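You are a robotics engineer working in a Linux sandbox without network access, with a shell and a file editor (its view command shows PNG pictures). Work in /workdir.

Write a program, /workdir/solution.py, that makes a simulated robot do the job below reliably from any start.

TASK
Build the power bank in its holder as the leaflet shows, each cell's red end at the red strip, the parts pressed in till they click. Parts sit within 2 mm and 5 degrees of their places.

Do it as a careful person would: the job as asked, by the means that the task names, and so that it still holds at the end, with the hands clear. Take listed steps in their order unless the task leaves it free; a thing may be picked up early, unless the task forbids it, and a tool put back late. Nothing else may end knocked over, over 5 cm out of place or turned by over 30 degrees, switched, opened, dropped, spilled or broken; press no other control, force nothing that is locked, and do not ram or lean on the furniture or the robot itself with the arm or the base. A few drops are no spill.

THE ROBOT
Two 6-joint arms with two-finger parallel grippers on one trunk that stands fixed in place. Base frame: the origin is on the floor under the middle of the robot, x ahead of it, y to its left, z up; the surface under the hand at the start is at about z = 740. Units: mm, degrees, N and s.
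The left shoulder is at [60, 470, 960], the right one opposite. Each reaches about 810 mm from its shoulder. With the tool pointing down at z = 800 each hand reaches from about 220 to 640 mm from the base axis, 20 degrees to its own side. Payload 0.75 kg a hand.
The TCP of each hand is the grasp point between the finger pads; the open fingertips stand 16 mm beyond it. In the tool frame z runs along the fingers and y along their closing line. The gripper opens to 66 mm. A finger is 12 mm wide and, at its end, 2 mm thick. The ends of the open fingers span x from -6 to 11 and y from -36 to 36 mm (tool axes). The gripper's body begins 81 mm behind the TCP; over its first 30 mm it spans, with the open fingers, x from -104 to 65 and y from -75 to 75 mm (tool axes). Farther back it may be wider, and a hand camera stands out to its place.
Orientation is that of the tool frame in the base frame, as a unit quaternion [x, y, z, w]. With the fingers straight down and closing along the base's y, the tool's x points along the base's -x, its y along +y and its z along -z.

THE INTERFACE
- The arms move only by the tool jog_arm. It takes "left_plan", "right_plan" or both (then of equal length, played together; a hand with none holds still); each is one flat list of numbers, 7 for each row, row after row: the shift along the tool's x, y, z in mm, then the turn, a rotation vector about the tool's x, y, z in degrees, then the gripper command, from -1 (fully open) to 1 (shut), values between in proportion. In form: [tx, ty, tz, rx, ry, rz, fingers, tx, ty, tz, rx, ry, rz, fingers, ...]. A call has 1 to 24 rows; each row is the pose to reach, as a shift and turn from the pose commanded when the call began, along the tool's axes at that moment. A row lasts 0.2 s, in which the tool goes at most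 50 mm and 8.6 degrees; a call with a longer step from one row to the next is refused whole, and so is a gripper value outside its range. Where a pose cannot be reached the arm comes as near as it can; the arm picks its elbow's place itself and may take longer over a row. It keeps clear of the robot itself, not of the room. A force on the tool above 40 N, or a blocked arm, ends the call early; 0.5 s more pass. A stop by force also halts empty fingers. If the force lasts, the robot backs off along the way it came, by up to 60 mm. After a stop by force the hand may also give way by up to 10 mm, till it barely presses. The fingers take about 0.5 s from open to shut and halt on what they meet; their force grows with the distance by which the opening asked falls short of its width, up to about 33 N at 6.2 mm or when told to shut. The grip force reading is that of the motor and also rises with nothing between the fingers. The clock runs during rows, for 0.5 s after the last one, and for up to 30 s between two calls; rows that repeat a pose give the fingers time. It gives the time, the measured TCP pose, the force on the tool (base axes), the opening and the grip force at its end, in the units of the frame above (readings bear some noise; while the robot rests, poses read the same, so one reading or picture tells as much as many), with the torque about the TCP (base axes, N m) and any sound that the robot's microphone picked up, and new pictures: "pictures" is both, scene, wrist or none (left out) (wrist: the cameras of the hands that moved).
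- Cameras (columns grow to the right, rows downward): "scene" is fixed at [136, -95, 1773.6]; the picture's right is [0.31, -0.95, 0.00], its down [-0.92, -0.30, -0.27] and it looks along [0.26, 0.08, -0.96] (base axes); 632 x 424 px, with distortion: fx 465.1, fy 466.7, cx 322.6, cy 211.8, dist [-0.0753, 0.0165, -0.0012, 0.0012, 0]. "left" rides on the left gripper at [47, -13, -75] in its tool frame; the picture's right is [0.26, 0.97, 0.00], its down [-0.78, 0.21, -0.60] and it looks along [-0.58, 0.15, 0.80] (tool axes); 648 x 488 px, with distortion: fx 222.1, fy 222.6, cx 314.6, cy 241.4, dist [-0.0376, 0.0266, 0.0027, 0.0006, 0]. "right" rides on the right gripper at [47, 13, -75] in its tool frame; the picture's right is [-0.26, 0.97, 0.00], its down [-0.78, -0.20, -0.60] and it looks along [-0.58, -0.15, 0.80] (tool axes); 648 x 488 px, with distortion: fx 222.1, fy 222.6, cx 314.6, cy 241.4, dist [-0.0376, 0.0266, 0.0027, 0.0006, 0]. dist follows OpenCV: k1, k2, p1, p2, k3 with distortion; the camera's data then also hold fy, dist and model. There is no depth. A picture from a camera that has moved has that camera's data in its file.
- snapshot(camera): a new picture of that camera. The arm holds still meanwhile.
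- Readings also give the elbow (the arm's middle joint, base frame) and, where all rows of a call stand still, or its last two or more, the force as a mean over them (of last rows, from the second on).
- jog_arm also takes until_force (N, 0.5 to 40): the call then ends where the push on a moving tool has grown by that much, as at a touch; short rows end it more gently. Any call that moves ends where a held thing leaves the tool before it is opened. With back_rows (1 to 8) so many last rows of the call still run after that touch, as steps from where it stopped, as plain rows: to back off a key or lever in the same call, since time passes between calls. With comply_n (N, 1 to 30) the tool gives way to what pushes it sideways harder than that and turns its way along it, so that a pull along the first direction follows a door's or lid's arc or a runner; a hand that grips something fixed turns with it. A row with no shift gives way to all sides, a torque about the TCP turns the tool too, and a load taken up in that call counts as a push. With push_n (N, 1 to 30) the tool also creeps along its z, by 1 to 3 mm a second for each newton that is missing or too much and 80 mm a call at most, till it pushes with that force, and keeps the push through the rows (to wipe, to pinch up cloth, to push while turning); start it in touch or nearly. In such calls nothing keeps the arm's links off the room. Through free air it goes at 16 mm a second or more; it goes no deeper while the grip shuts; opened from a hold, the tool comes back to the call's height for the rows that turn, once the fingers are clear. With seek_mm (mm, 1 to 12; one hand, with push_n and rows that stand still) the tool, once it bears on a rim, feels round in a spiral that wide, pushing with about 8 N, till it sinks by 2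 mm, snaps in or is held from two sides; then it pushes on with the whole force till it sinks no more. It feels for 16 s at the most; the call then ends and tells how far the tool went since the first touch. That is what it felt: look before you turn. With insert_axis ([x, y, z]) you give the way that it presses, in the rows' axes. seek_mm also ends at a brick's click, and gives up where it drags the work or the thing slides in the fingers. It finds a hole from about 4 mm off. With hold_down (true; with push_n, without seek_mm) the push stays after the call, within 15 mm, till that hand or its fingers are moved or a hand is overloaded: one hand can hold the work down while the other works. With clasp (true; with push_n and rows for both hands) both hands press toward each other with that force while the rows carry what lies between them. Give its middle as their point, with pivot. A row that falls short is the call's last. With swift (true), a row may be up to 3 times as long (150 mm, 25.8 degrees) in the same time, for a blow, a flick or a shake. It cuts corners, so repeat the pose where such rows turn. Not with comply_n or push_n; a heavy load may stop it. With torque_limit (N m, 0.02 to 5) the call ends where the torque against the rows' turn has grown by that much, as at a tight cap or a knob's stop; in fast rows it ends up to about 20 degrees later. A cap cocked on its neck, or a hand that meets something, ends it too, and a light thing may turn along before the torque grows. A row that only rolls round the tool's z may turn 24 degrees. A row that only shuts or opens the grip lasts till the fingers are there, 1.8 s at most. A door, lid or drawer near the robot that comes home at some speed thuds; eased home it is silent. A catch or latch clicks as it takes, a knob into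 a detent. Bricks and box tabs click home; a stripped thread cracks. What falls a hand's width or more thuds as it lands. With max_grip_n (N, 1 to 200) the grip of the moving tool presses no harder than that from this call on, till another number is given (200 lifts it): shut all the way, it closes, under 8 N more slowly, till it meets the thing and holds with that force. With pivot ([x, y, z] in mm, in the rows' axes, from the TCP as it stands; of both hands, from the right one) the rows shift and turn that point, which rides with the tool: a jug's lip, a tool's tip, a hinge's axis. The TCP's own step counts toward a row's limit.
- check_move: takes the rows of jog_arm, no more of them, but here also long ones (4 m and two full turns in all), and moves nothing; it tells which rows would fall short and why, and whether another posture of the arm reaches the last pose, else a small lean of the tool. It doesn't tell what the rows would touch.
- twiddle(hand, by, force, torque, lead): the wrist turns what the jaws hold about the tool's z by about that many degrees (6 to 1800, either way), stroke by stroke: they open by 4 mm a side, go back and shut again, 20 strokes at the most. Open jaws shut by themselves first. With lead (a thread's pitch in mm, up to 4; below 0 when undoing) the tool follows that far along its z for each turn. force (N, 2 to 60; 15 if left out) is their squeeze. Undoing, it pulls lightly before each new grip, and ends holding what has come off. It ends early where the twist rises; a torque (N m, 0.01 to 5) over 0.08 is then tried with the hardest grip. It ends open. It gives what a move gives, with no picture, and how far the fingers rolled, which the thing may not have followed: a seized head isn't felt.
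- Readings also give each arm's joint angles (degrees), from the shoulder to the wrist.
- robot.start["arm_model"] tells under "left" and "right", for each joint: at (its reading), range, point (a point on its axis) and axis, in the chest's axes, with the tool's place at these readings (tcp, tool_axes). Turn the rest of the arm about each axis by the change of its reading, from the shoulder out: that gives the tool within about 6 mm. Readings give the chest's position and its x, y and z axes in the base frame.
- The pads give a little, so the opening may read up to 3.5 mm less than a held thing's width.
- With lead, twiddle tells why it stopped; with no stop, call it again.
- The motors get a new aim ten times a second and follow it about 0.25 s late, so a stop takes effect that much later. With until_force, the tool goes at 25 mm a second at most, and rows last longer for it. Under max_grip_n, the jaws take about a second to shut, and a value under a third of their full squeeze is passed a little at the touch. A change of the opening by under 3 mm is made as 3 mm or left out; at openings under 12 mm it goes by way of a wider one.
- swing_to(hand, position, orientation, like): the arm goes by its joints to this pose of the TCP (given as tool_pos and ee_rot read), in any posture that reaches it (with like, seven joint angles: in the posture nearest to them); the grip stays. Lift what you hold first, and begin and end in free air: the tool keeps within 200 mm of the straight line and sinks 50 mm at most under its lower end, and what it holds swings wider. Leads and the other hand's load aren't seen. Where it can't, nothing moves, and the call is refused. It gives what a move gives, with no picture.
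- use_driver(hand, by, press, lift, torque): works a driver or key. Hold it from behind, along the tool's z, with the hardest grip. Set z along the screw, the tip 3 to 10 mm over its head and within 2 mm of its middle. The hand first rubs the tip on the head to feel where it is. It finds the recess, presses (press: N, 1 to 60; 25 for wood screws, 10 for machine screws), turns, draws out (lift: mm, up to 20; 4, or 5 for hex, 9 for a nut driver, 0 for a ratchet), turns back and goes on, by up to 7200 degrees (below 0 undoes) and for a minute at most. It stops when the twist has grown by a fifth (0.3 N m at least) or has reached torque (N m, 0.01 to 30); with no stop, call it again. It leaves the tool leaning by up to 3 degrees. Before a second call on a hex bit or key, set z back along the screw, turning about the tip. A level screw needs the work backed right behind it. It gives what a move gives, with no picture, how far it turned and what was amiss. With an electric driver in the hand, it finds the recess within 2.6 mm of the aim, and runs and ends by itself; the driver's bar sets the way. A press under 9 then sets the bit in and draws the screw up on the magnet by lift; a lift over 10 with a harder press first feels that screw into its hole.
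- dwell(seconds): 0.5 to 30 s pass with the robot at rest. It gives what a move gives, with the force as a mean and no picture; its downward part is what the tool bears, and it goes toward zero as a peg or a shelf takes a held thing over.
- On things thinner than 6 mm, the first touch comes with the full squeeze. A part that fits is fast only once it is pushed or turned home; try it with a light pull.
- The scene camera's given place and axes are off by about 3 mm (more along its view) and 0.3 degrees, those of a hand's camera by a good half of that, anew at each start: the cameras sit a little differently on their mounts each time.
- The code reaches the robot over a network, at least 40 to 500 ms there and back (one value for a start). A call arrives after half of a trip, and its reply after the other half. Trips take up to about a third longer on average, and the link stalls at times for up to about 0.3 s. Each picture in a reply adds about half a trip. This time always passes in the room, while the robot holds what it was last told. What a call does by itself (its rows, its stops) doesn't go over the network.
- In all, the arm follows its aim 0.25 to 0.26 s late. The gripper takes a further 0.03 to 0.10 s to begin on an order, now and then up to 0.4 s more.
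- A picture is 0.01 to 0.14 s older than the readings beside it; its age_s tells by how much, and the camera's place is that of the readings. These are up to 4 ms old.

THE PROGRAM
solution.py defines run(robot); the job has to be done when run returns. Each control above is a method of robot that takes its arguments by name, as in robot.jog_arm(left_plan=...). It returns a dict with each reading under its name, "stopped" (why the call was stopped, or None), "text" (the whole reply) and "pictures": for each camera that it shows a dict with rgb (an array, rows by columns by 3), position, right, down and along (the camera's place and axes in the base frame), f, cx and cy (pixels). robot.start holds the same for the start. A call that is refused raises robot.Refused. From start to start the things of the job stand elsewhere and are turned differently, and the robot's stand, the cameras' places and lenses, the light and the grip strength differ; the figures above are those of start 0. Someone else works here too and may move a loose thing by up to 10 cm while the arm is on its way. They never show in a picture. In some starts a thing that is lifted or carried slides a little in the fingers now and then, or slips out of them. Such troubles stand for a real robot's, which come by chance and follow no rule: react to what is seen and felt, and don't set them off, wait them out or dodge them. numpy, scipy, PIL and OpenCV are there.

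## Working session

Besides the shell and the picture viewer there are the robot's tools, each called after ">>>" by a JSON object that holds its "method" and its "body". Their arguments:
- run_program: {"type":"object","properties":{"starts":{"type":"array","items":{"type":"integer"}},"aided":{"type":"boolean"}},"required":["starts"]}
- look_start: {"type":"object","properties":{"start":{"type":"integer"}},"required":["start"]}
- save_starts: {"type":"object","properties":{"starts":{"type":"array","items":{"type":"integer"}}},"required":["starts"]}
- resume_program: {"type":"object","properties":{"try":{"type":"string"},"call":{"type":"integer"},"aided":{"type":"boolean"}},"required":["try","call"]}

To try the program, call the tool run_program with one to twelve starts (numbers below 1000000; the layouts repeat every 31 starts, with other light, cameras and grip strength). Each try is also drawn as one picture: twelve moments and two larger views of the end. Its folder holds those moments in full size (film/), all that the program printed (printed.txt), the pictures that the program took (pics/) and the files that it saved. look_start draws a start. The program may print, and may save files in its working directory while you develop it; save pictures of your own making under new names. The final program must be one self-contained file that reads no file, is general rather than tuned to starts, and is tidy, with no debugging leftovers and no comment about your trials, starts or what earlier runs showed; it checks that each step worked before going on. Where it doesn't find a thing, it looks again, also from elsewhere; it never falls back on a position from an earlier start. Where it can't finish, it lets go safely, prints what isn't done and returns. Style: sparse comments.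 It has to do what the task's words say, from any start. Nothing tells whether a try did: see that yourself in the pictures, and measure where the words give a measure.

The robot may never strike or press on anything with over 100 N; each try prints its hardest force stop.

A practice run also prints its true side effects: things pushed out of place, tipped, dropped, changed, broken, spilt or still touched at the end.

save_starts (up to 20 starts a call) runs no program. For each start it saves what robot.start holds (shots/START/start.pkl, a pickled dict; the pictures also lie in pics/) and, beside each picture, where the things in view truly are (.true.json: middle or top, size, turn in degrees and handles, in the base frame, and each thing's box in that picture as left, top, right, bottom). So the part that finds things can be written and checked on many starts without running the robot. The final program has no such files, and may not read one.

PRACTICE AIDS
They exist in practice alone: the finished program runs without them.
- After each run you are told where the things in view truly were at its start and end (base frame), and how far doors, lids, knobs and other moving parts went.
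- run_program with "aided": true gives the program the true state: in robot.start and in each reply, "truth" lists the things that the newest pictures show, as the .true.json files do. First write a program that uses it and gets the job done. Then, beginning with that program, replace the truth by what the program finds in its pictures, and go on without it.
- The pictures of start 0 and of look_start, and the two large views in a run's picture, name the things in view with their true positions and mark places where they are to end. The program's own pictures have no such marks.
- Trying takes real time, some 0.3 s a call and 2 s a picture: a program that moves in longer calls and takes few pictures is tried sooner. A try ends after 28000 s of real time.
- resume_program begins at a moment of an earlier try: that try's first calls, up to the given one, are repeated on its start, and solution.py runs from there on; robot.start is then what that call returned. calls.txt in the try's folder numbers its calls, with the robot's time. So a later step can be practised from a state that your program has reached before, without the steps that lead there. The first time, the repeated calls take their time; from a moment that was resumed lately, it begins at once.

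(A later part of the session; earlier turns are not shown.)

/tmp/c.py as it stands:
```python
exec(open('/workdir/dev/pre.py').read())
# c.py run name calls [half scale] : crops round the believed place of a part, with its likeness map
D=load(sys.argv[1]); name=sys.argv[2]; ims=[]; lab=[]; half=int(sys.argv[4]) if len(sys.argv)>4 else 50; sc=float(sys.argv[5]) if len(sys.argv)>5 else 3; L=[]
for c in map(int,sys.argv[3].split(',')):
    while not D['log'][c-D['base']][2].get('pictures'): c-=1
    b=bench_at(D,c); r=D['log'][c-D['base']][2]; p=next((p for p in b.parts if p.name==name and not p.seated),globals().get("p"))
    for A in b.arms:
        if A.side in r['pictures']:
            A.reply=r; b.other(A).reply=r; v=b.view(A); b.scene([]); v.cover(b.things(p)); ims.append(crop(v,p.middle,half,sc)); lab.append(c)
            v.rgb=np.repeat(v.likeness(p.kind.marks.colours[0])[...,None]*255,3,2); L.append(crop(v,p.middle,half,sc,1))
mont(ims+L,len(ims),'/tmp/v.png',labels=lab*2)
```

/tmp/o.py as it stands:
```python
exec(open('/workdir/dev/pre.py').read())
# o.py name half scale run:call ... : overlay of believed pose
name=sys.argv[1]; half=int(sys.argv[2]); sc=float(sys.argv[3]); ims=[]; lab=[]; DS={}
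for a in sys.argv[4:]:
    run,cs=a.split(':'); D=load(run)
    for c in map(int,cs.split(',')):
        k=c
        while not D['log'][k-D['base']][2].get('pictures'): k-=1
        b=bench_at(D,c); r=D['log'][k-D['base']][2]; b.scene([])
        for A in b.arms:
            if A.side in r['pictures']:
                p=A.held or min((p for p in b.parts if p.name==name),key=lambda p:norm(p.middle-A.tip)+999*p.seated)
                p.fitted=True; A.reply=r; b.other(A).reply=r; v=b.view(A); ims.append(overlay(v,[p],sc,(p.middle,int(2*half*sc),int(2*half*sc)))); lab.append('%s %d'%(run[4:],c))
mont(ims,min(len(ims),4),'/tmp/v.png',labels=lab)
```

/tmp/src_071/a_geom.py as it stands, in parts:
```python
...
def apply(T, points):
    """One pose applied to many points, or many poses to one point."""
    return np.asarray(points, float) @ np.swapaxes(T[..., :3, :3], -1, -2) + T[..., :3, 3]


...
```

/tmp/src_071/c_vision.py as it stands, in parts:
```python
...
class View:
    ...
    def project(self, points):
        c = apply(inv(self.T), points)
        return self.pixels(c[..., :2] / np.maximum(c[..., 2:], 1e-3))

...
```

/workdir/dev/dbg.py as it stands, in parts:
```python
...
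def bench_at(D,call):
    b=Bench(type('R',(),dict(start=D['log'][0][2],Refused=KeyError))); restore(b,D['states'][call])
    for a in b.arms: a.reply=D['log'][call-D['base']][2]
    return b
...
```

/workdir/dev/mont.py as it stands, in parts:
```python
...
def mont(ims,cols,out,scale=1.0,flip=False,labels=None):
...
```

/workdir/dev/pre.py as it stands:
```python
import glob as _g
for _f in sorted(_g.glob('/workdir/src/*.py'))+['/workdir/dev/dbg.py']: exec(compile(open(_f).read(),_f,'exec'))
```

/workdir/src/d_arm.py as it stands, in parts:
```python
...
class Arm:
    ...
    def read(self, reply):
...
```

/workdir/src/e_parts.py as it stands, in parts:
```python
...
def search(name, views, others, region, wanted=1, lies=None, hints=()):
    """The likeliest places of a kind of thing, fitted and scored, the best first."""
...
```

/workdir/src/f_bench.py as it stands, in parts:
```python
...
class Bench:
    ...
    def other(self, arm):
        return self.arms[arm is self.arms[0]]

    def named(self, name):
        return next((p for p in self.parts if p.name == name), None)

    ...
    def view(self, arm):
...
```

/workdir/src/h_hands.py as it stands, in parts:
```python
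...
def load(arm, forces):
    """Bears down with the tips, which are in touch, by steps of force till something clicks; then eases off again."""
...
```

```bash
cd /workdir; awk '$1>=367' runs/076_start62/trace.txt | cut -c1-190 | head -64; grep STOCK runs/076_start62/trace.txt | head -1 | grep -o "red s.*guard"; sed -n '200,322p' src/c_vision.py
```

```text
367  look [ 0.63 -0.05 -0.77] 130
367  in place red strip True 0.91 true [520 -65 767] t0 y-90 758-775
367 DONE red strip
369  look [ 0.66  0.02 -0.75] 135
369 EXAMINE white strip True [526.6 168.3 752.6] z[0.01 0.08 1.  ] h86 true [532 150 754] t0 y-90 746-763
369 PLAN white strip pick:l/37@0 seat:l/32@0
370  refit [-1. -0.  0.] [0. 0. 6.] sc 0.61 sh 0.59 [525.6 168.2 752.6] z[-0.    0.08  1.  ] h-88 true [532 150 754] t0 y-90 746-763
371  refit [-0.1 -0.   0. ] [-0. -0. -1.] sc 0.71 sh 0.64 [525.4 168.2 752.7] z[-0.    0.08  1.  ] h-89 true [532 150 754] t0 y-90 746-763
375  hold d [0. 0. 0.] [ 0.1  0.  -0.8] sh 0.60 op 0.8 true [531 151 787] t0 y-89 779-796
375  picked
375 PLAN white strip seat:l/32@-1
376  hold d [ 0. -0. -0.] [0.2 0.  0.1] sh 0.70 op 0.8 true [449 -76 797] t5 y-91 783-811
376  bearing True [0.5 0.1 1.1] sh 0.68 rel [-2.1 -0.7 31. ] [ 0.  -0.4 -0.4] sh 0.70 true [449 -76 797] t5 y-91 783-811
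377  bearing True [ 2.   1.4 -0.2] sh 0.74 
378  hold d [ 0.5 -0.1 -0.6] [-0.1 -4.7  0.6] sh 0.57 op 0.8 true [449 -76 797] t5 y-91 784-811
380  bearing True [-0.4 -0.6 -0.5] sh 0.77 rel [ 2.6  0.7 16.2] [ 0.6 -0.5  0.3] sh 0.55 true [454 -74 783] t0 y-90 774-792
384  bearing True [0.3 0.1 0.1] sh 0.76 rel [ 1.9  1.6 11.4] [-0.2  0.3  0.4] sh 0.58 true [453 -74 778] t1 y-90 769-787
393  load False 1 [ 0.7 -0.2 -1.4] [-2.3, 4.7, 9.9] 
395  bearing True [0.6 0.4 0.3] sh 0.77 rel [-0.1  0.4  3.8] [-4.5  0.6 -0.2] sh 0.57 true [450 -76 772] t5 y-90 758-785
395  touch [-0.1  0.4  3.8] ends [ 0.1  0.2 -1.2] [-0.4  0.6  8.9] true [450 -76 772] t5 y-90 758-785
397  bearing True [-0.4 -0.6 -0.6] sh 0.75 rel [ 1.6  4.4 14.8] [-3.8  0.   0.3] sh 0.57 true [452 -73 782] t4 y-90 769-795
402  bearing True [0.3 0.7 0.2] sh 0.72 rel [ 5.1  2.5 14.1] [-1.8 -0.8  0.8] sh 0.58 true [456 -75 781] t2 y-89 771-792
411  load False 1 [ 0.1  0.5 -1.2] [-2.8, 2.2, 2.8] 
413  bearing True [-0.4 -0.5  0.4] sh 0.79 rel [-14.6  -1.2  -9. ] [ 1.3  7.5 -2. ] sh 0.57 true [438 -79 757] t2 y-92 747-766
413  touch [-13.9  -1.   -5. ] ends [-11.5  -1.1  -3.6] [-16.3  -1.   -6.4] true [438 -79 757] t2 y-92 747-766
415  bearing True [-0.1  0.4 -0.5] sh 0.72 rel [-15.4   1.    3.7] [ 1.8  4.5 -1.5] sh 0.57 true [436 -77 769] t3 y-92 759-779
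420  bearing True [-0.6 -0.4  0.1] sh 0.73 rel [-3.7 -0.9  8.5] [ 0.4 -0.6 -0.3] sh 0.58 true [447 -79 775] t1 y-90 767-784
429  load False 1 [ 0.2 -2.2 -0.1] [-11.2, 9.6, 12.5] 
431  bearing True [-0.1 -0.6  0.5] sh 0.74 rel [-5.  -6.   8.3] [ 0.4  5.2 -0.2] sh 0.67 true [447 -84 774] t0 y-90 766-783
431  touch [-5.  -6.   8.3] ends [-4.7 -6.   8.8] [-5.2 -6.   7.8] true [447 -84 774] t0 y-90 766-783
433  bearing True [ 0.2  1.  -0.8] sh 0.73 rel [ 3.1 -2.4 15.9] [ 0.7  5.2 -0.9] sh 0.59 true [456 -81 782] t1 y-91 773-790
438  bearing True [ 0.1 -0.8  0.2] sh 0.75 rel [ 0.6 -0.3 12. ] [-0.2  0.3  0.5] sh 0.64 true [453 -78 778] t7 y-90 768-788
447  load False 1 [ 0.2 -0.2 -0.3] [2.3, -2.3, 11.2] 
449  bearing True [-0.1  0.3  0.7] sh 0.75 rel [-1.4  0.5  5.4] [-2.5  0.5  0. ] sh 0.74 true [451 -78 772] t7 y-90 758-786
449  touch [-1.4  0.5  5.4] ends [-1.4  0.4  2.6] [-1.3  0.5  8.2] true [451 -78 772] t7 y-90 758-786
451  bearing True [-0.1 -1.  -0.5] sh 0.74 rel [-1.7  2.4 10.3] [-0.9  0.7  0.5] sh 0.66 true [451 -75 776] t7 y-90 763-788
456  bearing True [ 0.1 -0.1 -0.1] sh 0.76 rel [-1.5  0.6 10.4] [-0.5  0.2  0.2] sh 0.68 true [451 -77 776] t7 y-90 765-788
465  load False 1 [-0.  -0.2 -1.1] [-7.5, 5.9, 10.0] 
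467  bearing True [-0.1  0.9  0.6] sh 0.75 rel [-1.6  0.6  5.5] [-2.5  0.5 -0.2] sh 0.70 true [451 -78 772] t7 y-90 758-786
467  touch [-1.6  0.6  5.5] ends [-1.4  0.5  2.7] [-1.9  0.7  8.4] true [451 -78 772] t7 y-90 758-786
469  bearing True [-0.2  0.6 -2. ] sh 0.67 rel [-1.7  3.2 13.1] [-0.2 -0.4 -0.7] sh 0.68 true [451 -76 778] t7 y-90 765-790
474  bearing True [ 0.  -0.9  1. ] sh 0.74 rel [-1.3 -1.4 10.2] [-0.6  0.7 -0. ] sh 0.72 true [451 -79 775] t6 y-90 762-788
483  load False 1 [-0.1 -0.5 -0.7] [-9.2, 8.1, 10.1] 
485  bearing True [0.1 0.4 0.8] sh 0.74 rel [-1.4 -3.6  6.1] [-2.1  0.4  0.1] sh 0.73 true [451 -82 772] t7 y-90 758-786
485  touch [-1.4 -3.6  6.1] ends [-1.5 -3.7  3.7] [-1.3 -3.6  8.5] true [451 -82 772] t7 y-90 758-786
486 SETBACK in seat the white strip does not go in
491 PLAN white strip seat:l/28@2
492  hold d [-0.  0.  0.] [-0.3  0.   0.7] sh 0.84 op 0.8 true [458 -75 797] t8 y-91 786-809
492  bearing True [-0.8 -6.7 -3.4] sh 0.65 rel [ 5.1 -4.4 28.7] [-1.6 -0.1  0.7] sh 0.78 true [458 -75 797] t8 y-91 786-809
494  bearing True [ 3.3 -7.  -1.3] sh 0.69 
495  hold d [-5.1  0.1 -1.5] [0.3 0.2 0. ] sh 0.66 op 0.8 true [458 -75 796] t8 y-91 785-808
497  bearing True [-0.2 -0.3  0.4] sh 0.62 rel [ 8.1  3.9 20.4] [-0.6 -0.8  0.9] sh 0.70 true [462 -74 789] t8 y-91 779-799
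502  bearing True [-0.4 -0.3  0.5] sh 0.63 rel [ 7.1  3.  15.9] [-1.1 -0.5  0.9] sh 0.78 true [461 -75 784] t8 y-91 773-795
511  load False 1 [-0.2  0.1 -0. ] [10.5, -9.5, 14.5] 
513  bearing True [0.3 1.7 0.1] sh 0.56 rel [ 6.2  3.1 15.1] [-1.  -0.4  0.6] sh 0.71 true [460 -77 783] t8 y-91 772-795
513  touch [ 6.2  3.1 15.1] ends [ 5.6  3.  14. ] [ 6.9  3.1 16.2] true [460 -77 783] t8 y-91 772-795
515  bearing True [ 0.  -0.3 -0.1] sh 0.56 rel [ 6.8  3.  15.2] [-1.1 -0.1  0.3] sh 0.71 true [460 -77 784] t8 y-91 772-795
520  bearing True [ 0.1  1.2 -0. ] sh 0.56 rel [ 6.7  2.2 15.2] [-1.1 -0.5  0.3] sh 0.72 true [460 -78 783] t8 y-91 772-795
529  load False 1 [-1.8  1.2 -8.1] [5.0, -4.5, 8.3] 
531  bearing True [1.1 1.3 3.5] sh 0.39 rel [-3.   1.2  8. ] [1.  0.7 0.4] sh 0.70 true [449 -80 773] t8 y-90 760-786
531  touch [-3.   1.2  8. ] ends [-3.4  1.1  9.2] [-2.6  1.3  6.8] true [449 -80 773] t8 y-90 760-786
533  bearing True [ 0.4  2.8 -0.7] sh 0.55 rel [-2.8  7.4  9. ] [2.3 1.  0.1] sh 0.73 true [449 -77 773] t8 y-90 760-785
538  bearing True [-0.7  1.   0.2] sh 0.53 rel [-1.8  4.8  8.8] [0.1 0.6 0.2] sh 0.89 true [451 -80 772] t7 y-90 758-786
547  load False 1 [-0.  -0.5 -0. ] [-2.9, 6.3, 22.9] 
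red s 1.09 [572 156 757] | white 0.89 [525 160 754] | guard

class Fit:
    """Moves views and bodies within their freedoms till the bodies' edges lie on those in the pictures."""

    def __init__(self, scenes, freedoms, reaches=(16, 6, 3), limit=700):
        count = sum(basis.shape[1] for _, basis in freedoms) + 1  # the last lets small things look larger or smaller
        self.maps, column = {}, 0
        for movers, basis in freedoms:
            for mover in movers:
                self.maps.setdefault(mover, np.zeros((6, count)))[:, column:column + basis.shape[1]] = basis
            column += basis.shape[1]
        start = {mover: mover.T for mover in self.maps}
        self.theta, self.H, self.score = np.zeros(count), np.eye(count), 0
        for body in (b for _, bodies in scenes for b in bodies):
            body.support = body.seen = 0
        for reach in reaches:
            self.matches = [m for view, bodies in scenes if (m := self.match(view, bodies, reach, limit))]
            if not self.matches:
                return
            J, place, quality, weight = (np.concatenate([m[key] for m in self.matches])
                                         for key in ('J', 'place', 'quality', 'weight'))
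            if reach > 8:
                i = np.arange(0, len(J), len(J) // 350 + 1)
                data = J[i], place[i], quality[i], weight[i] * len(J) / len(i), self.theta
                delta, _, _ = settle(*data, self.guesses(*data, reach), np.linspace(reach / 5, 1.2, 7))
            else:
                delta, self.H, self.score = settle(J, place, quality, weight, self.theta, np.zeros((1, count)),
                                                   np.linspace(reach / 3, reach / 5, 5))
            self.theta = np.r_[(self.theta + delta)[:-1], 0]
            for mover, M in self.maps.items():
                mover.T = screw(M @ self.theta) @ start[mover]
        for m in self.matches:
            m['miss'] = m['place'] - (m['J'] @ delta)[:, None]
            m['good'] = (m['quality'] * (np.abs(m['miss']) < 1.2)).max(1) > 0.25
            for b, body in enumerate(m['bodies']):
                body.seen += m['length'][m['body'] == b].sum()
                body.support += m['length'][(m['body'] == b) & m['good']].sum()

    def match(self, view, bodies, reach, limit):
        bodies = bodies + view.fingers
        e = view.edge_points(bodies, limit)
        if not len(e['c']):
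            return None
        e['place'], e['quality'] = view.crossings(e, reach)
        pull = np.c_[e['normal'], -(e['normal'] * e['n']).sum(1)] * view.f[0] / e['c'][:, 2:] @ view.T[:3, :3].T
        points = apply(view.T, e['c'])
        rate = np.c_[pull, np.cross(points, pull)]
        still = np.zeros((6, len(self.theta)))
        e['J'] = np.zeros((len(rate), len(self.theta)))
        for b, body in enumerate(bodies):
            i = e['body'] == b
            e['J'][i] = rate[i] @ (self.maps.get(body, still) - self.maps.get(view, still))
            e['J'][i, -1] = 0.03 * ((points[i] - body.middle) * pull[i]).sum(1) * (body.shape.radius < 20)
        e['weight'] = np.minimum(e['length'], 6) / 4 * np.minimum(norm(e['step']) / 70, 1)
        return dict(e, view=view, bodies=bodies, pull=pull)

    @staticmethod
    def guesses(J, place, quality, weight, theta, reach):
        draws = np.random.default_rng(0).normal(size=(2500, len(theta))) * np.linspace(0, 1.3, 2500)[:, None] ** 0.3
        k = np.arange(-reach - 6, reach + 7)
        table = (quality[:, None] * np.exp(-0.5 * ((place[:, None] - k[:, None]) / (reach / 6)) ** 2)).sum(2)
        bins = np.clip(np.rint(draws @ J.T).astype(int) - k[0], 0, len(k) - 1)
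        score = np.log1p(table / 0.15)[np.arange(len(J)), bins] @ weight - 0.5 * ((theta + draws) ** 2).sum(1)
        return draws[np.r_[0, np.argsort(-score)[:24]]]

    def doubt(self, mover, point, other=None):
        """Covariance of the shift at a point and of the turn in degrees, of one mover against another."""
        M = self.maps.get(mover, 0) - self.maps.get(other, 0)
        M = np.r_[M[:3] + np.cross(M[3:].T, point).T, np.degrees(M[3:])]
        return M @ np.linalg.solve(self.H, M.T)


def share(body):
    """The part of a body's visible edges that the last fit found."""
    return body.support / (body.seen + 10)


class Marks:
    """Points on a shape with their colours, and points round its outline that should not have its main colour."""

    def __init__(self, shape, main, count, margin):
        rng, rows = np.random.default_rng(0), []
        self.colours = list(dict.fromkeys([main] + [s.colour for s in shape.solids]))
        corners = [s.points[s.hull.simplices] for s in shape.solids]
        areas = [norm(np.cross(c[:, 1] - c[:, 0], c[:, 2] - c[:, 0])) for c in corners]
        density = 6000 / sum(a.sum() for a in areas)
        for s, c, area in zip(shape.solids, corners, areas):
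            i = rng.choice(len(c), int(area.sum() * density), p=area / area.sum())
            points, normals = (rng.dirichlet(np.ones(3), len(i))[..., None] * c[i]).sum(1), s.hull.equations[i, :3]
            rows.append(np.c_[points, normals, np.full(len(i), self.colours.index(s.colour))][shape.distances(points + 0.03 * normals) > 0])
        rows = rng.permutation(np.vstack(rows))
        shares = np.bincount(rows[:, 6].astype(int)) ** 0.6
        rows = np.vstack([rows[rows[:, 6] == k][:int(count * part / shares.sum() + 0.5)] for k, part in enumerate(shares)])
        self.normals, self.colour = rows[:, 3:6], rows[:, 6].astype(int)
        half, ring = (shape.high - shape.low) / 2, []
        for (k, along), a, b in itertools.product(enumerate(np.eye(3)), SIDES, SIDES):
            n1, n2, n = a * np.roll(along, 1), b * np.roll(along, 2), int(count / 10 * half[k] ** 0.5 / (half ** 0.5).sum() + 0.8)
            ring += [np.r_[shape.middle + (n1 + n2) * (half + margin) + along * half * u, n1, n2]
                     for u in np.linspace(-1, 1, 2 * n + 1)[1::2]]
        self.ring, self.points = np.array(ring), np.vstack([rows[:, :3], np.array(ring)[:, :3]])

    def agreement(self, poses, views):
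        """How well each pose agrees with the views' colours, up to 1, and how much of the shape they show."""
        count = len(self.normals)
        group = np.eye(3)[np.r_[self.colour > 0, np.full(len(self.ring), 2)]]
        colour, hits, shown = np.r_[self.colour, np.zeros(len(self.ring), int)], *np.zeros((2, len(poses), 3))
        for view in views:
            like = np.array([view.likeness(c) for c in self.colours])
            M = (inv(view.T) @ poses).astype(np.float32)
            near = np.flatnonzero((M[:, 2, 3] > 15) & (np.abs(M[:, :2, 3]) < 1.7 * M[:, 2:3, 3]).all(1))
            for i in np.array_split(near, len(near) // 500 + 1):
                c = np.float32(self.points) @ M[i, :3, :3].swapaxes(1, 2) + M[i, None, :3, 3]
                at = view.pixels(c[..., :2] / np.maximum(c[..., 2:], 1))
                x, y = (np.clip(at[..., k] + 0.5, 0, int(view.size[k]) - 3).astype(int) for k in range(2))
                free = view.inside(at) & (c[..., 2] < view.depths[y // 4, x // 4] + group @ (4, 4, 25))
                eye = -(M[i, None, :3, 3] @ M[i, :3, :3])[:, 0]
                facing = np.maximum(eye @ self.normals.T - (self.points[:count] * self.normals).sum(1) - 0.22 * norm(eye)[:, None], 0)
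                outline = (eye @ self.ring[:, 3:6].T > 0) != (eye @ self.ring[:, 6:].T > 0)
                weight = np.hstack([w / (w.sum(1, keepdims=True) + 1e-6) for w in (facing, outline)]) * free * view.f[0] / norm(eye)[:, None]
                hits[i] += (weight * like[colour, y, x]) @ group
                shown[i] += weight @ group
        main, other, around = ((hits + (0, 0.014, 0.05)) / (shown + (0.12, 0.02, 0.1))).T
        return main * (0.6 + 0.5 * other) - around, shown[:, :2].sum(1)
```

```bash
cd /workdir; rm -f /tmp/v.png; python /tmp/o.py "white strip" 200 1.8 076_start62:369,371,372,380
```

```text
Traceback (most recent call last):
  File "/tmp/o.py", line 13, in <module>
    p.fitted=True; A.reply=r; b.other(A).reply=r; v=b.view(A); ims.append(overlay(v,[p],sc,(p.middle,int(2*half*sc),int(2*half*sc)))); lab.append('%s %d'%(run[4:],c))
                                                    ~~~~~~^^^
  File "/workdir/src/f_bench.py", line 134, in view
    if arm.side not in arm.reply.get('pictures', {}) or arm.reply['t'] < other.reply['t']:
                                                        ~~~~~~~~~^^^^^
KeyError: 't'
```

View /tmp/v.png

```text
The path /tmp/v.png does not exist. Please provide a valid path.
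```

```bash
cd /workdir; rm -f /tmp/v.png; python /tmp/o.py "white strip" 230 1.5 076_start62:369,370,371,376 2>&1 | tail -3
```

```text
(no output)
```

View /tmp/v.png

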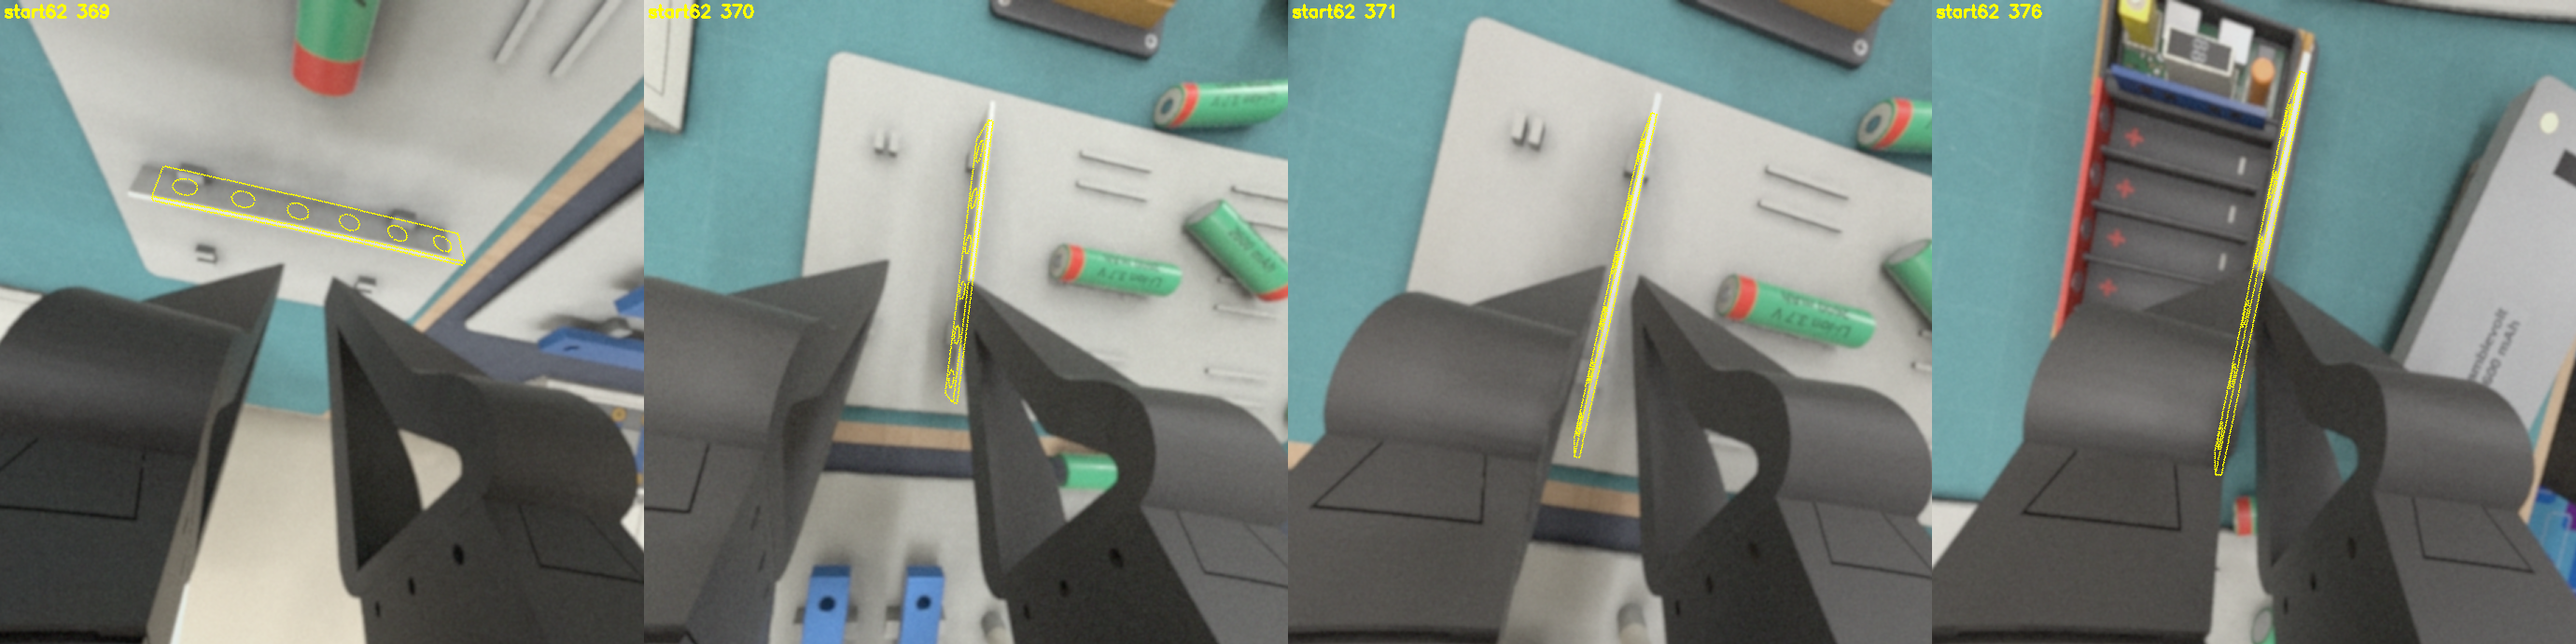

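```bash
cd /workdir; sed -n '1,199p' src/c_vision.py
```

```text
# ---------------------------------------------------------------- fitting shapes to pictures

GAMMA = 2.2
CHROMA = np.array([[.58, .58, .58], [1.4, -1.4, 0], [.8, .8, -1.6]], np.float32)


def tones(rgb):
    """Lightness and the two parts of the hue, of which shade changes only the first."""
    return np.log(np.asarray(rgb, np.float32) + 8) @ (CHROMA.T / np.float32([1.74, 1.98, 1.96]))


def white_balance(rgb, gain):
    """The gains that give the mat its known colour, or the former ones where too little of it shows."""
    p = rgb[::4, ::4].reshape(-1, 3) * gain + 5
    mat = (p[:, 1] > 1.28 * p[:, 0]) & (np.abs(np.log(p[:, 2] / p[:, 1])) < 0.22) & (p[:, 1] > 50)
    return gain * MAT / (np.median(p[mat], 0) - 5) if mat.mean() > 0.08 else gain


class View:
    def __init__(self, picture, T=None, gain=np.ones(3), fingers=()):
        u, _, v = np.linalg.svd(np.c_[picture['right'], picture['down'], picture['along']])
        self.T = pose(picture['position'], u @ v) if T is None else T
        self.f = np.array([picture['f'], picture.get('fy', picture['f'])])
        self.centre = np.array([picture['cx'], picture['cy']])
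        self.dist = np.array(picture.get('dist', np.zeros(5)), float)
        self.gain = white_balance(picture['rgb'], gain)
        self.light = cv2.GaussianBlur(np.float32(picture['rgb'] * self.gain + 1) ** GAMMA, (0, 0), 0.6)
        self.rgb = self.light ** (1 / GAMMA)
        self.size = np.array(self.rgb.shape[1::-1])
        self.fingers, self.maps = list(fingers), {}
        self.depths = self.arm = self.q = None

    def tones(self):
        return np.moveaxis(tones(self.rgb), 2, 0)

    def likeness(self, colour):
        """How much each pixel looks like a colour, from 0 to 1."""
        if colour not in self.maps:
            (light, a, b), (own_light, own_a, own_b) = self.tones, tones(colour)
            vivid, own_vivid = np.hypot(a, b), np.hypot(own_a, own_b)
            grey = np.exp(-0.5 * (vivid / 0.16) ** 2)
            if colour == MIRROR:
                like = 1 - np.maximum(self.likeness(YELLOW), self.likeness(MINT))
            elif colour == INK:
                like = np.clip((own_light + 1.07 - light) * 2.5, 0, 1)
            elif colour == WHITE:
                pale, reach = self.likeness(PALE), (int(60 * self.f[0] / (self.T[2, 3] - TABLE)) + 3,) * 2
                lighter, warmer = (tone - (cv2.blur(pale * tone, reach) + 0.1 * usual) / (cv2.blur(pale, reach) + 0.1)
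                                   for tone, usual in zip((light, b), tones(PALE)[::2]))
                bare = cv2.resize(cv2.erode(np.uint8(self.depths > 1e4), np.ones((3, 3))), tuple(self.size))
                like = grey * np.clip(np.where(bare, (light - own_light + 1) * 1.5, 9 * np.maximum(lighter, 0) + 14 * warmer * (1 - self.likeness(INK)) - 0.25), 0, 1)
            elif own_vivid < 0.2:
                like = grey * np.exp(-0.5 * ((light - own_light) / 0.4) ** 2)
            else:
                off = np.arctan2(b * own_a - a * own_b, a * own_a + b * own_b)
                like = np.exp(-0.5 * (off / max(0.21, 0.11 / own_vivid)) ** 2) * np.clip(vivid / own_vivid * 3 - 0.6, 0, 1)
            self.maps[colour] = like.astype(np.float32)
        return self.maps[colour]

    def rays(self, pixels):
        K = np.array([[self.f[0], 0, self.centre[0]], [0, self.f[1], self.centre[1]], [0, 0, 1]])
        return cv2.undistortPoints(np.asarray(pixels, float).reshape(-1, 1, 2), K, self.dist)[:, 0]

    def cover(self, bodies):
        """Makes a coarse picture of how far off the fingers and the given bodies are."""
        grid = np.stack(np.meshgrid(*(np.arange(2, n, 4) for n in self.size)), -1)
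        self.depths = self.cast(bodies + self.fingers, self.rays(grid))[0].reshape(grid.shape[:2])
        self.maps.pop(WHITE, None)

    def pixels(self, n):
        x, y = n[..., 0], n[..., 1]
        r = np.minimum(x * x + y * y, 9)
        k1, k2, p1, p2, k3, fx, fy, cx, cy = np.r_[self.dist, self.f, self.centre].tolist()
        g = 1 + r * (k1 + r * (k2 + r * k3)) + 2 * p1 * y + 2 * p2 * x
        return np.stack([(x * g + p2 * r) * fx + cx, (y * g + p1 * r) * fy + cy], -1)

    def project(self, points):
        c = apply(inv(self.T), points)
        return self.pixels(c[..., :2] / np.maximum(c[..., 2:], 1e-3))

    def inside(self, pixels, margin=3):
        x, y, (width, height) = pixels[..., 0], pixels[..., 1], self.size.tolist()
        return (x > margin) & (x < width - 1 - margin) & (y > margin) & (y < height - 1 - margin)

    def on_level(self, pixels, z):
        n = self.rays(pixels)
        d = np.c_[n, np.ones(len(n))] @ self.T[:3, :3].T
        return self.T[:3, 3] + d * ((z - self.T[2, 3]) / np.minimum(d[:, 2], -1e-6))[:, None]

    def cast(self, bodies, n):
        """Depth, body, solid and expected colour along rays given in normalised picture coordinates."""
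        depth, hit = np.full(len(n), 1e5), np.full((len(n), 2), -1)
        colour = np.tile(np.multiply(MAT, 0.85), (len(n), 1))
        x, y = n.T.copy()
        for b, body in enumerate(bodies):
            shape, M = body.shape, inv(body.T) @ self.T
            c = apply(inv(M), shape.points)
            p = c[:, :2] / np.maximum(c[:, 2:], 1e-3)
            low, high = np.minimum.reduceat(p, shape.first), np.maximum.reduceat(p, shape.first)
            near = np.flatnonzero(((n >= low.min(0)) & (n <= high.max(0))).all(1))
            if not len(near) or c[:, 2].max() < 1:
                continue
            rays, xs, ys = np.c_[n[near], np.ones(len(near))] @ M[:3, :3].T, x[near], y[near]
            for k, solid in enumerate(shape.solids):
                i = np.flatnonzero((xs >= low[k, 0]) & (xs <= high[k, 0]) & (ys >= low[k, 1]) & (ys <= high[k, 1]))
                if not len(i):
                    continue
                slope = rays[i] @ solid.normals.T + 1e-12
                t = -(solid.normals @ M[:3, 3] + solid.offsets) / slope
                entry = np.where(slope < 0, t, -1e9)
                face, t0 = entry.argmax(1), entry.max(1)
                ok = (t0 > 0) & (t0 < np.where(slope > 0, t, 1e9).min(1)) & (t0 < depth[near[i]])
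                i = near[i[ok]]
                depth[i], hit[i] = t0[ok], (b, k)
                colour[i] = np.outer(0.7 + 0.3 * np.clip(solid.normals[face[ok]] @ body.T[2, :3], -0.5, 1), solid.colour)
        return depth, hit, colour

    def edge_points(self, bodies, limit):
        """Visible points on the edges of the fitted bodies."""
        found = []
        for b, body in enumerate(bodies):
            if not body.fitted:
                continue
            s, M = body.shape, inv(self.T) @ body.T
            eye = inv(M)[:3, 3] - s.a
            f1, f2 = (eye * s.n1).sum(1) > 0, (eye * s.n2).sum(1) > 0
            A, B = apply(M, s.a), apply(M, s.b)
            e = np.flatnonzero(((f1 != f2) | (f1 & s.sharp)) & (A[:, 2] > 12) & (B[:, 2] > 12))
            pa, pb = A[e, :2] / A[e, 2:], B[e, :2] / B[e, 2:]
            keep = self.inside(self.pixels((pa + pb) / 2), -10)
            e, along = e[keep], (pb - pa)[keep]
            total = np.r_[0, np.cumsum(norm(along) * self.f[0])]
            step = max(1.5, total[-1] / limit)
            at = np.arange(step / 2, total[-1], step)
            i = np.searchsorted(total, at) - 1
            u, e = (at - total[i]) / (total[i + 1] - total[i]), e[i]
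            found.append(np.c_[A[e] + (B[e] - A[e]) * u[:, None], unit(along[i])[:, ::-1] * (-1, 1),
                               np.full(len(e), b), s.owner[e], e, u, np.full(len(e), step)])
        found = np.vstack(found)
        c, normal, own = found[:, :3], found[:, 3:5], found[:, 5:7]
        n = c[:, :2] / c[:, 2:]
        rays = n + np.array([-0.3, 0.3, -2.5, 2.5])[:, None, None] * normal / self.f[0]
        depth, hit, colour = (a.reshape(4, len(n), *a.shape[1:]) for a in self.cast(bodies, rays.reshape(-1, 2)))
        hidden = ((depth < c[:, 2] - 2.5) & (hit[..., 0] != own[:, 0])).any(0)
        step = (colour[1] - colour[0]) @ CHROMA.T
        keep = self.inside(self.pixels(n)) & (hit[:2] == own).all(2).any(0) & ~hidden & (norm(step) > 14)
        return dict(c=c[keep], n=n[keep], normal=normal[keep], step=step[keep], body=own[keep, 0].astype(int),
                    edge=found[keep, 7].astype(int), u=found[keep, 8], length=found[keep, 9])

    def crossings(self, e, reach):
        """For each edge point, the likeliest places of its colour step along the normal, and their quality."""
        pitch = 0.5 if reach < 10 else 1.0
        k = np.arange(-reach - 2 * pitch, reach + 2.5 * pitch, pitch)
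        tangent = e['normal'][:, None, ::-1] * (-1, 1)
        profile = 0
        for side in (-0.8, 0.8):
            at = self.pixels(e['n'][:, None] + (k[:, None] * e['normal'][:, None] + side * tangent) / self.f[0])
            profile = profile + cv2.remap(self.light if reach < 5 else self.rgb, at.astype(np.float32), None, cv2.INTER_CUBIC,
                                          borderMode=cv2.BORDER_REPLICATE) / 2
        if reach < 5:  # blur spreads light, so only there does an edge keep its place
            profile = profile * np.maximum(profile.mean(1, keepdims=True), 1) ** (1 / GAMMA - 1) / GAMMA
        profile = profile @ CHROMA.T
        trust = np.ones_like(e['step'])
        trust[:, 0] = 1 / np.hypot(1, norm(e['step'][:, 1:]) / 35)  # where the hue changes, lightness tells little
        step, slope = e['step'] * trust, (profile[:, 2:] - profile[:, :-2]) / (2 * pitch) * trust[:, None]
        g = (slope * unit(step)[:, None]).sum(2)
        left, mid, right = g[:, :-2], g[:, 1:-1], g[:, 2:]
        cosine = mid / (norm(slope[:, 1:-1]) + 1)
        strength = np.maximum(mid, 0) / (0.06 * norm(step)[:, None] + 1.5)
        quality = np.where((mid >= left) & (mid > right), np.maximum(cosine, 0) ** 4 * strength ** 2 / (1 + strength ** 2), 0)
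        place = k[2:-2] + pitch * 0.5 * (left - right) / np.minimum(left - 2 * mid + right, -1e-6)
        best = np.argsort(-quality, axis=1)[:, :2 if reach < 5 else 4]
        return np.clip(np.take_along_axis(place, best, 1), -99, 99), np.take_along_axis(quality, best, 1)


def freedom(movers, about, shifts, turns):
    """How far views or bodies may move together: one standard deviation along and round each vector."""
    shifts, turns = (np.eye(3) * v if np.ndim(v) < 2 else np.reshape(v, (-1, 3)) for v in (shifts, turns))
    rows = [np.r_[v, 0, 0, 0] for v in shifts if norm(v)]
    rows += [np.r_[np.cross(about, w), w] for w in np.radians(turns) if norm(w)]
    return movers, np.array(rows).T


def settle(J, place, quality, weight, theta, delta, widths):
    """Robust least squares for each row of delta, with the matches weighted anew at each width."""
    outer = (J[:, :, None] * J[:, None]).reshape(len(J), -1)
    for width in widths:
        w = quality * np.exp(-0.5 * ((place - (delta @ J.T)[..., None]) / width) ** 2)
        total = w.sum(2)
        gain = weight / (total + 0.15) / max(width, 0.8) ** 2
        H = ((gain * total) @ outer).reshape(len(delta), len(theta), -1) + np.eye(len(theta))
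        delta = np.linalg.solve(H, ((gain * (w * place).sum(2)) @ J - theta)[..., None])[..., 0]
    score = np.log1p(total / 0.15) @ weight - 0.5 * ((theta + delta) ** 2).sum(1)
    best = score.argmax()
    return delta[best], H[best], score[best]
```

```bash
cd /workdir; rm -f /tmp/v.png; python /tmp/c.py 076_start62 "white strip" 369 150 3.4
```

```text
(no output)
```

View /tmp/v.png

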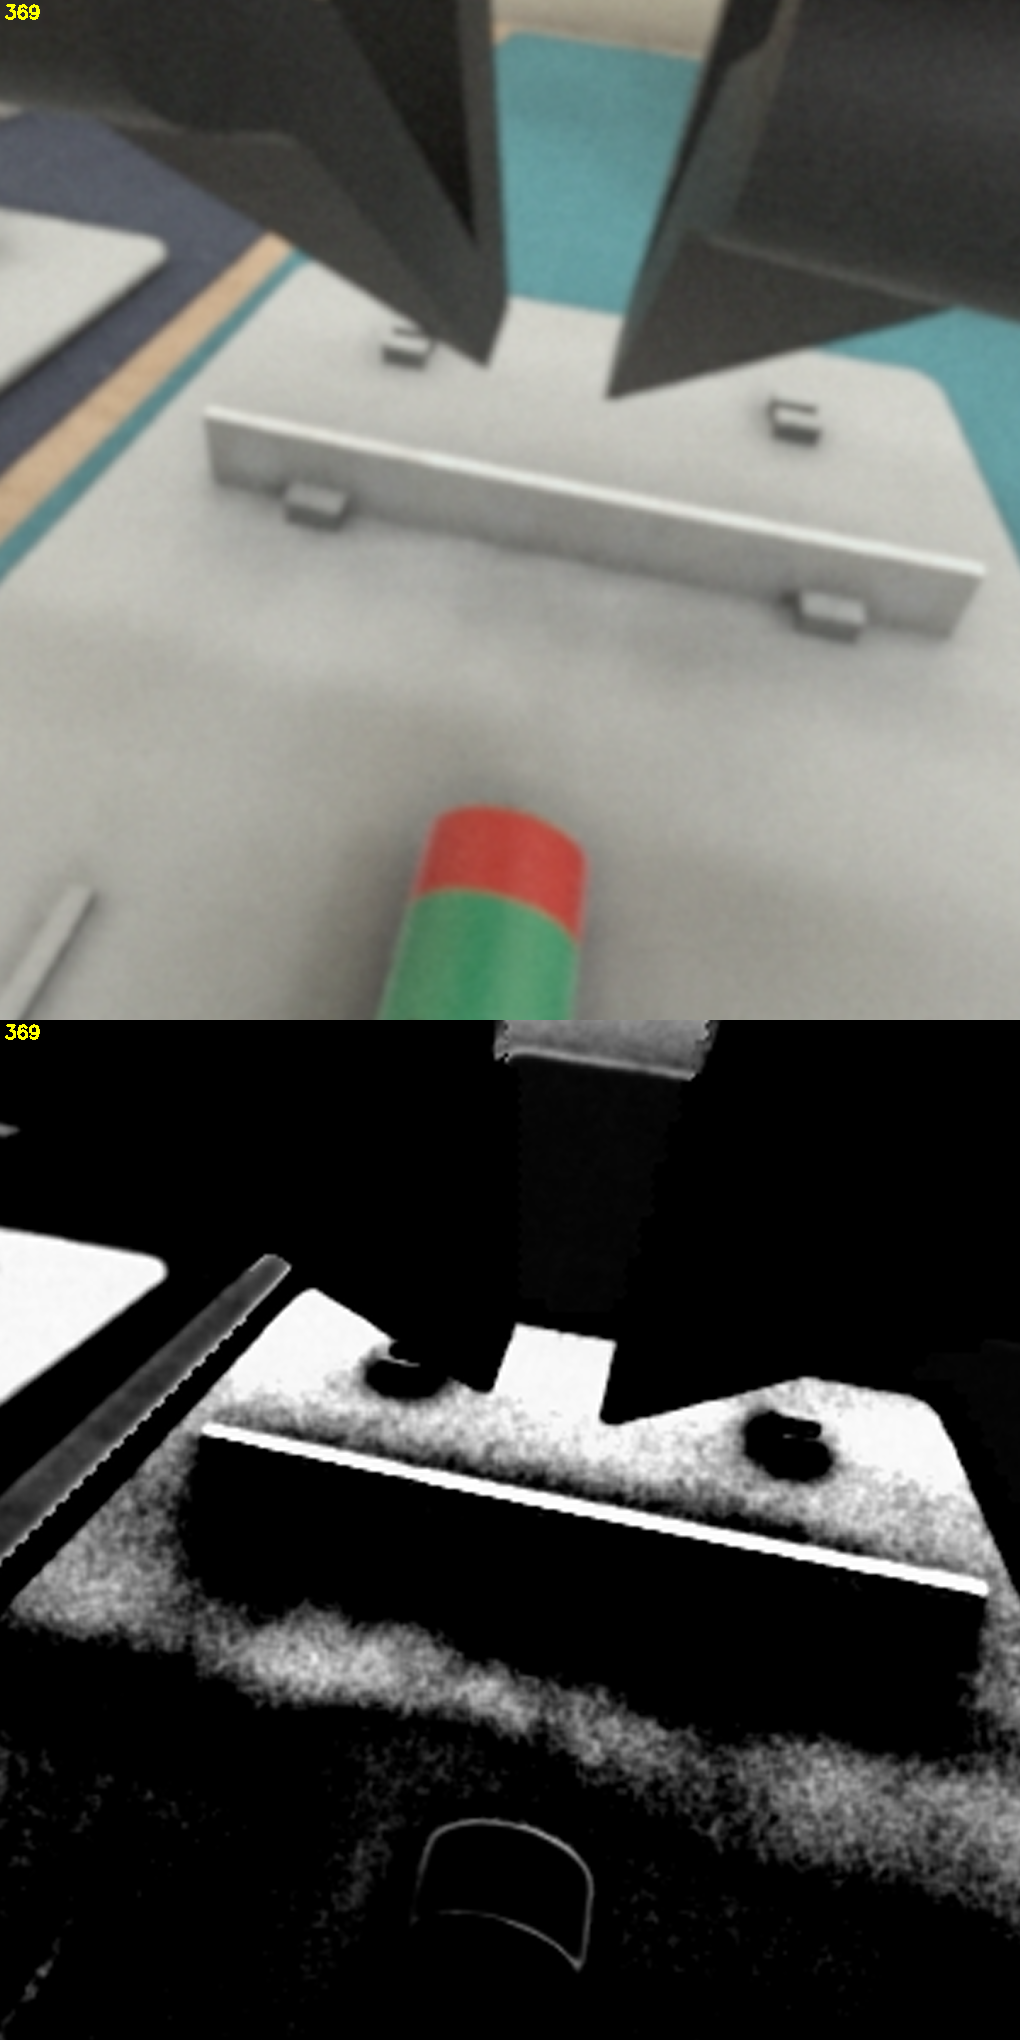

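```bash
cd /workdir; cat > /tmp/ws.py <<'EOF'
exec(open('/workdir/dev/pre.py').read())
import re
out=[]; lab=[]
for run in sys.argv[1:]:
    tr=open(glob.glob('/workdir/runs/'+run)[0]+'/trace.txt').read()
    m=re.search(r'(\d+) EXAMINE white strip True.*',tr)
    if not m: continue
    c=int(m.group(1)); print(run,m.group(0)[:120])
    D=load(run); b=bench_at(D,c); r=D['log'][c-D['base']][2]; p=b.named('white strip')
    for A in b.arms:
        if A.side in r['pictures']:
            A.reply=r; b.other(A).reply=r; v=b.view(A)
            xs,zs=np.meshgrid(np.arange(-85,85,0.3),np.arange(25,-8,-0.3)); P=apply(p.T,np.stack([xs,0*xs,zs],-1).reshape(-1,3))
            im=cv2.remap(v.rgb,v.project(P).reshape(*xs.shape,2).astype(np.float32),None,cv2.INTER_CUBIC)
            m0=np.median(im[35:80,100:460]); out.append(np.clip((im-m0)*3+128,0,255).astype(np.uint8)); lab.append(run)
mont(out,3,'/tmp/v.png',labels=lab)
EOF
rm -f /tmp/v.png; python /tmp/ws.py 076_start62 076_start57 076_start65 076_start68 075_start27 075_start28 075_start29 075_start30 075_start7 071_start22 071_start18 067_start14
```

```text
076_start62 369 EXAMINE white strip True [526.6 168.3 752.6] z[0.01 0.08 1.  ] h86 true [532 150 754] t0 y-90 746-763
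076_start57 293 EXAMINE white strip True [545.9 250.  754. ] z[ 0. -0.  1.] h90 true [551 251 754] t0 y-90 746-763
076_start65 325 EXAMINE white strip True [585.9 192.7 754.6] z[-0.   -0.01  1.  ] h90 true [581 201 754] t0 y-90 746-763
076_start68 395 EXAMINE white strip True [603.5 197.4 754. ] z[ 0. -0.  1.] h93 true [601 204 754] t0 y-86 746-763
075_start27 465 EXAMINE white strip True [559.4 210.8 758.5] z[ 0.   -0.03  1.  ] h91 true [568 207 754] t0 y-91 746-763
075_start28 357 EXAMINE white strip True [564.3 178.8 754.8] z[ 0.   -0.01  1.  ] h93 true [556 191 754] t0 y-86 746-763
075_start29 280 EXAMINE white strip True [591.  189.7 754.8] z[-0. -0.  1.] h88 true [595 188 754] t0 y-93 746-763
075_start30 520 EXAMINE white strip True [582.1 252.3 757.9] z[ 0.   -0.04  1.  ] h92 true [583 251 754] t0 y-90 746-763
075_start7 389 EXAMINE white strip True [599.2 204.  755.3] z[-0. -0.  1.] h89 true [593 204 754] t0 y-91 746-763
071_start22 376 EXAMINE white strip True [579.2 250.  754.3] z[ 0.   -0.01  1.  ] h91 true [581 250 754] t0 y-90 746-763
071_start18 405 EXAMINE white strip True [579.8  93.9 746.6] z[-1.    0.    0.03] h-90 true [577  95 747] t90 y-90 746-748
067_start14 412 EXAMINE white strip True [557.2 232.1 754.1] z[0. 0. 1.] h86 true [552 237 754] t6 y-94 746-763
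```

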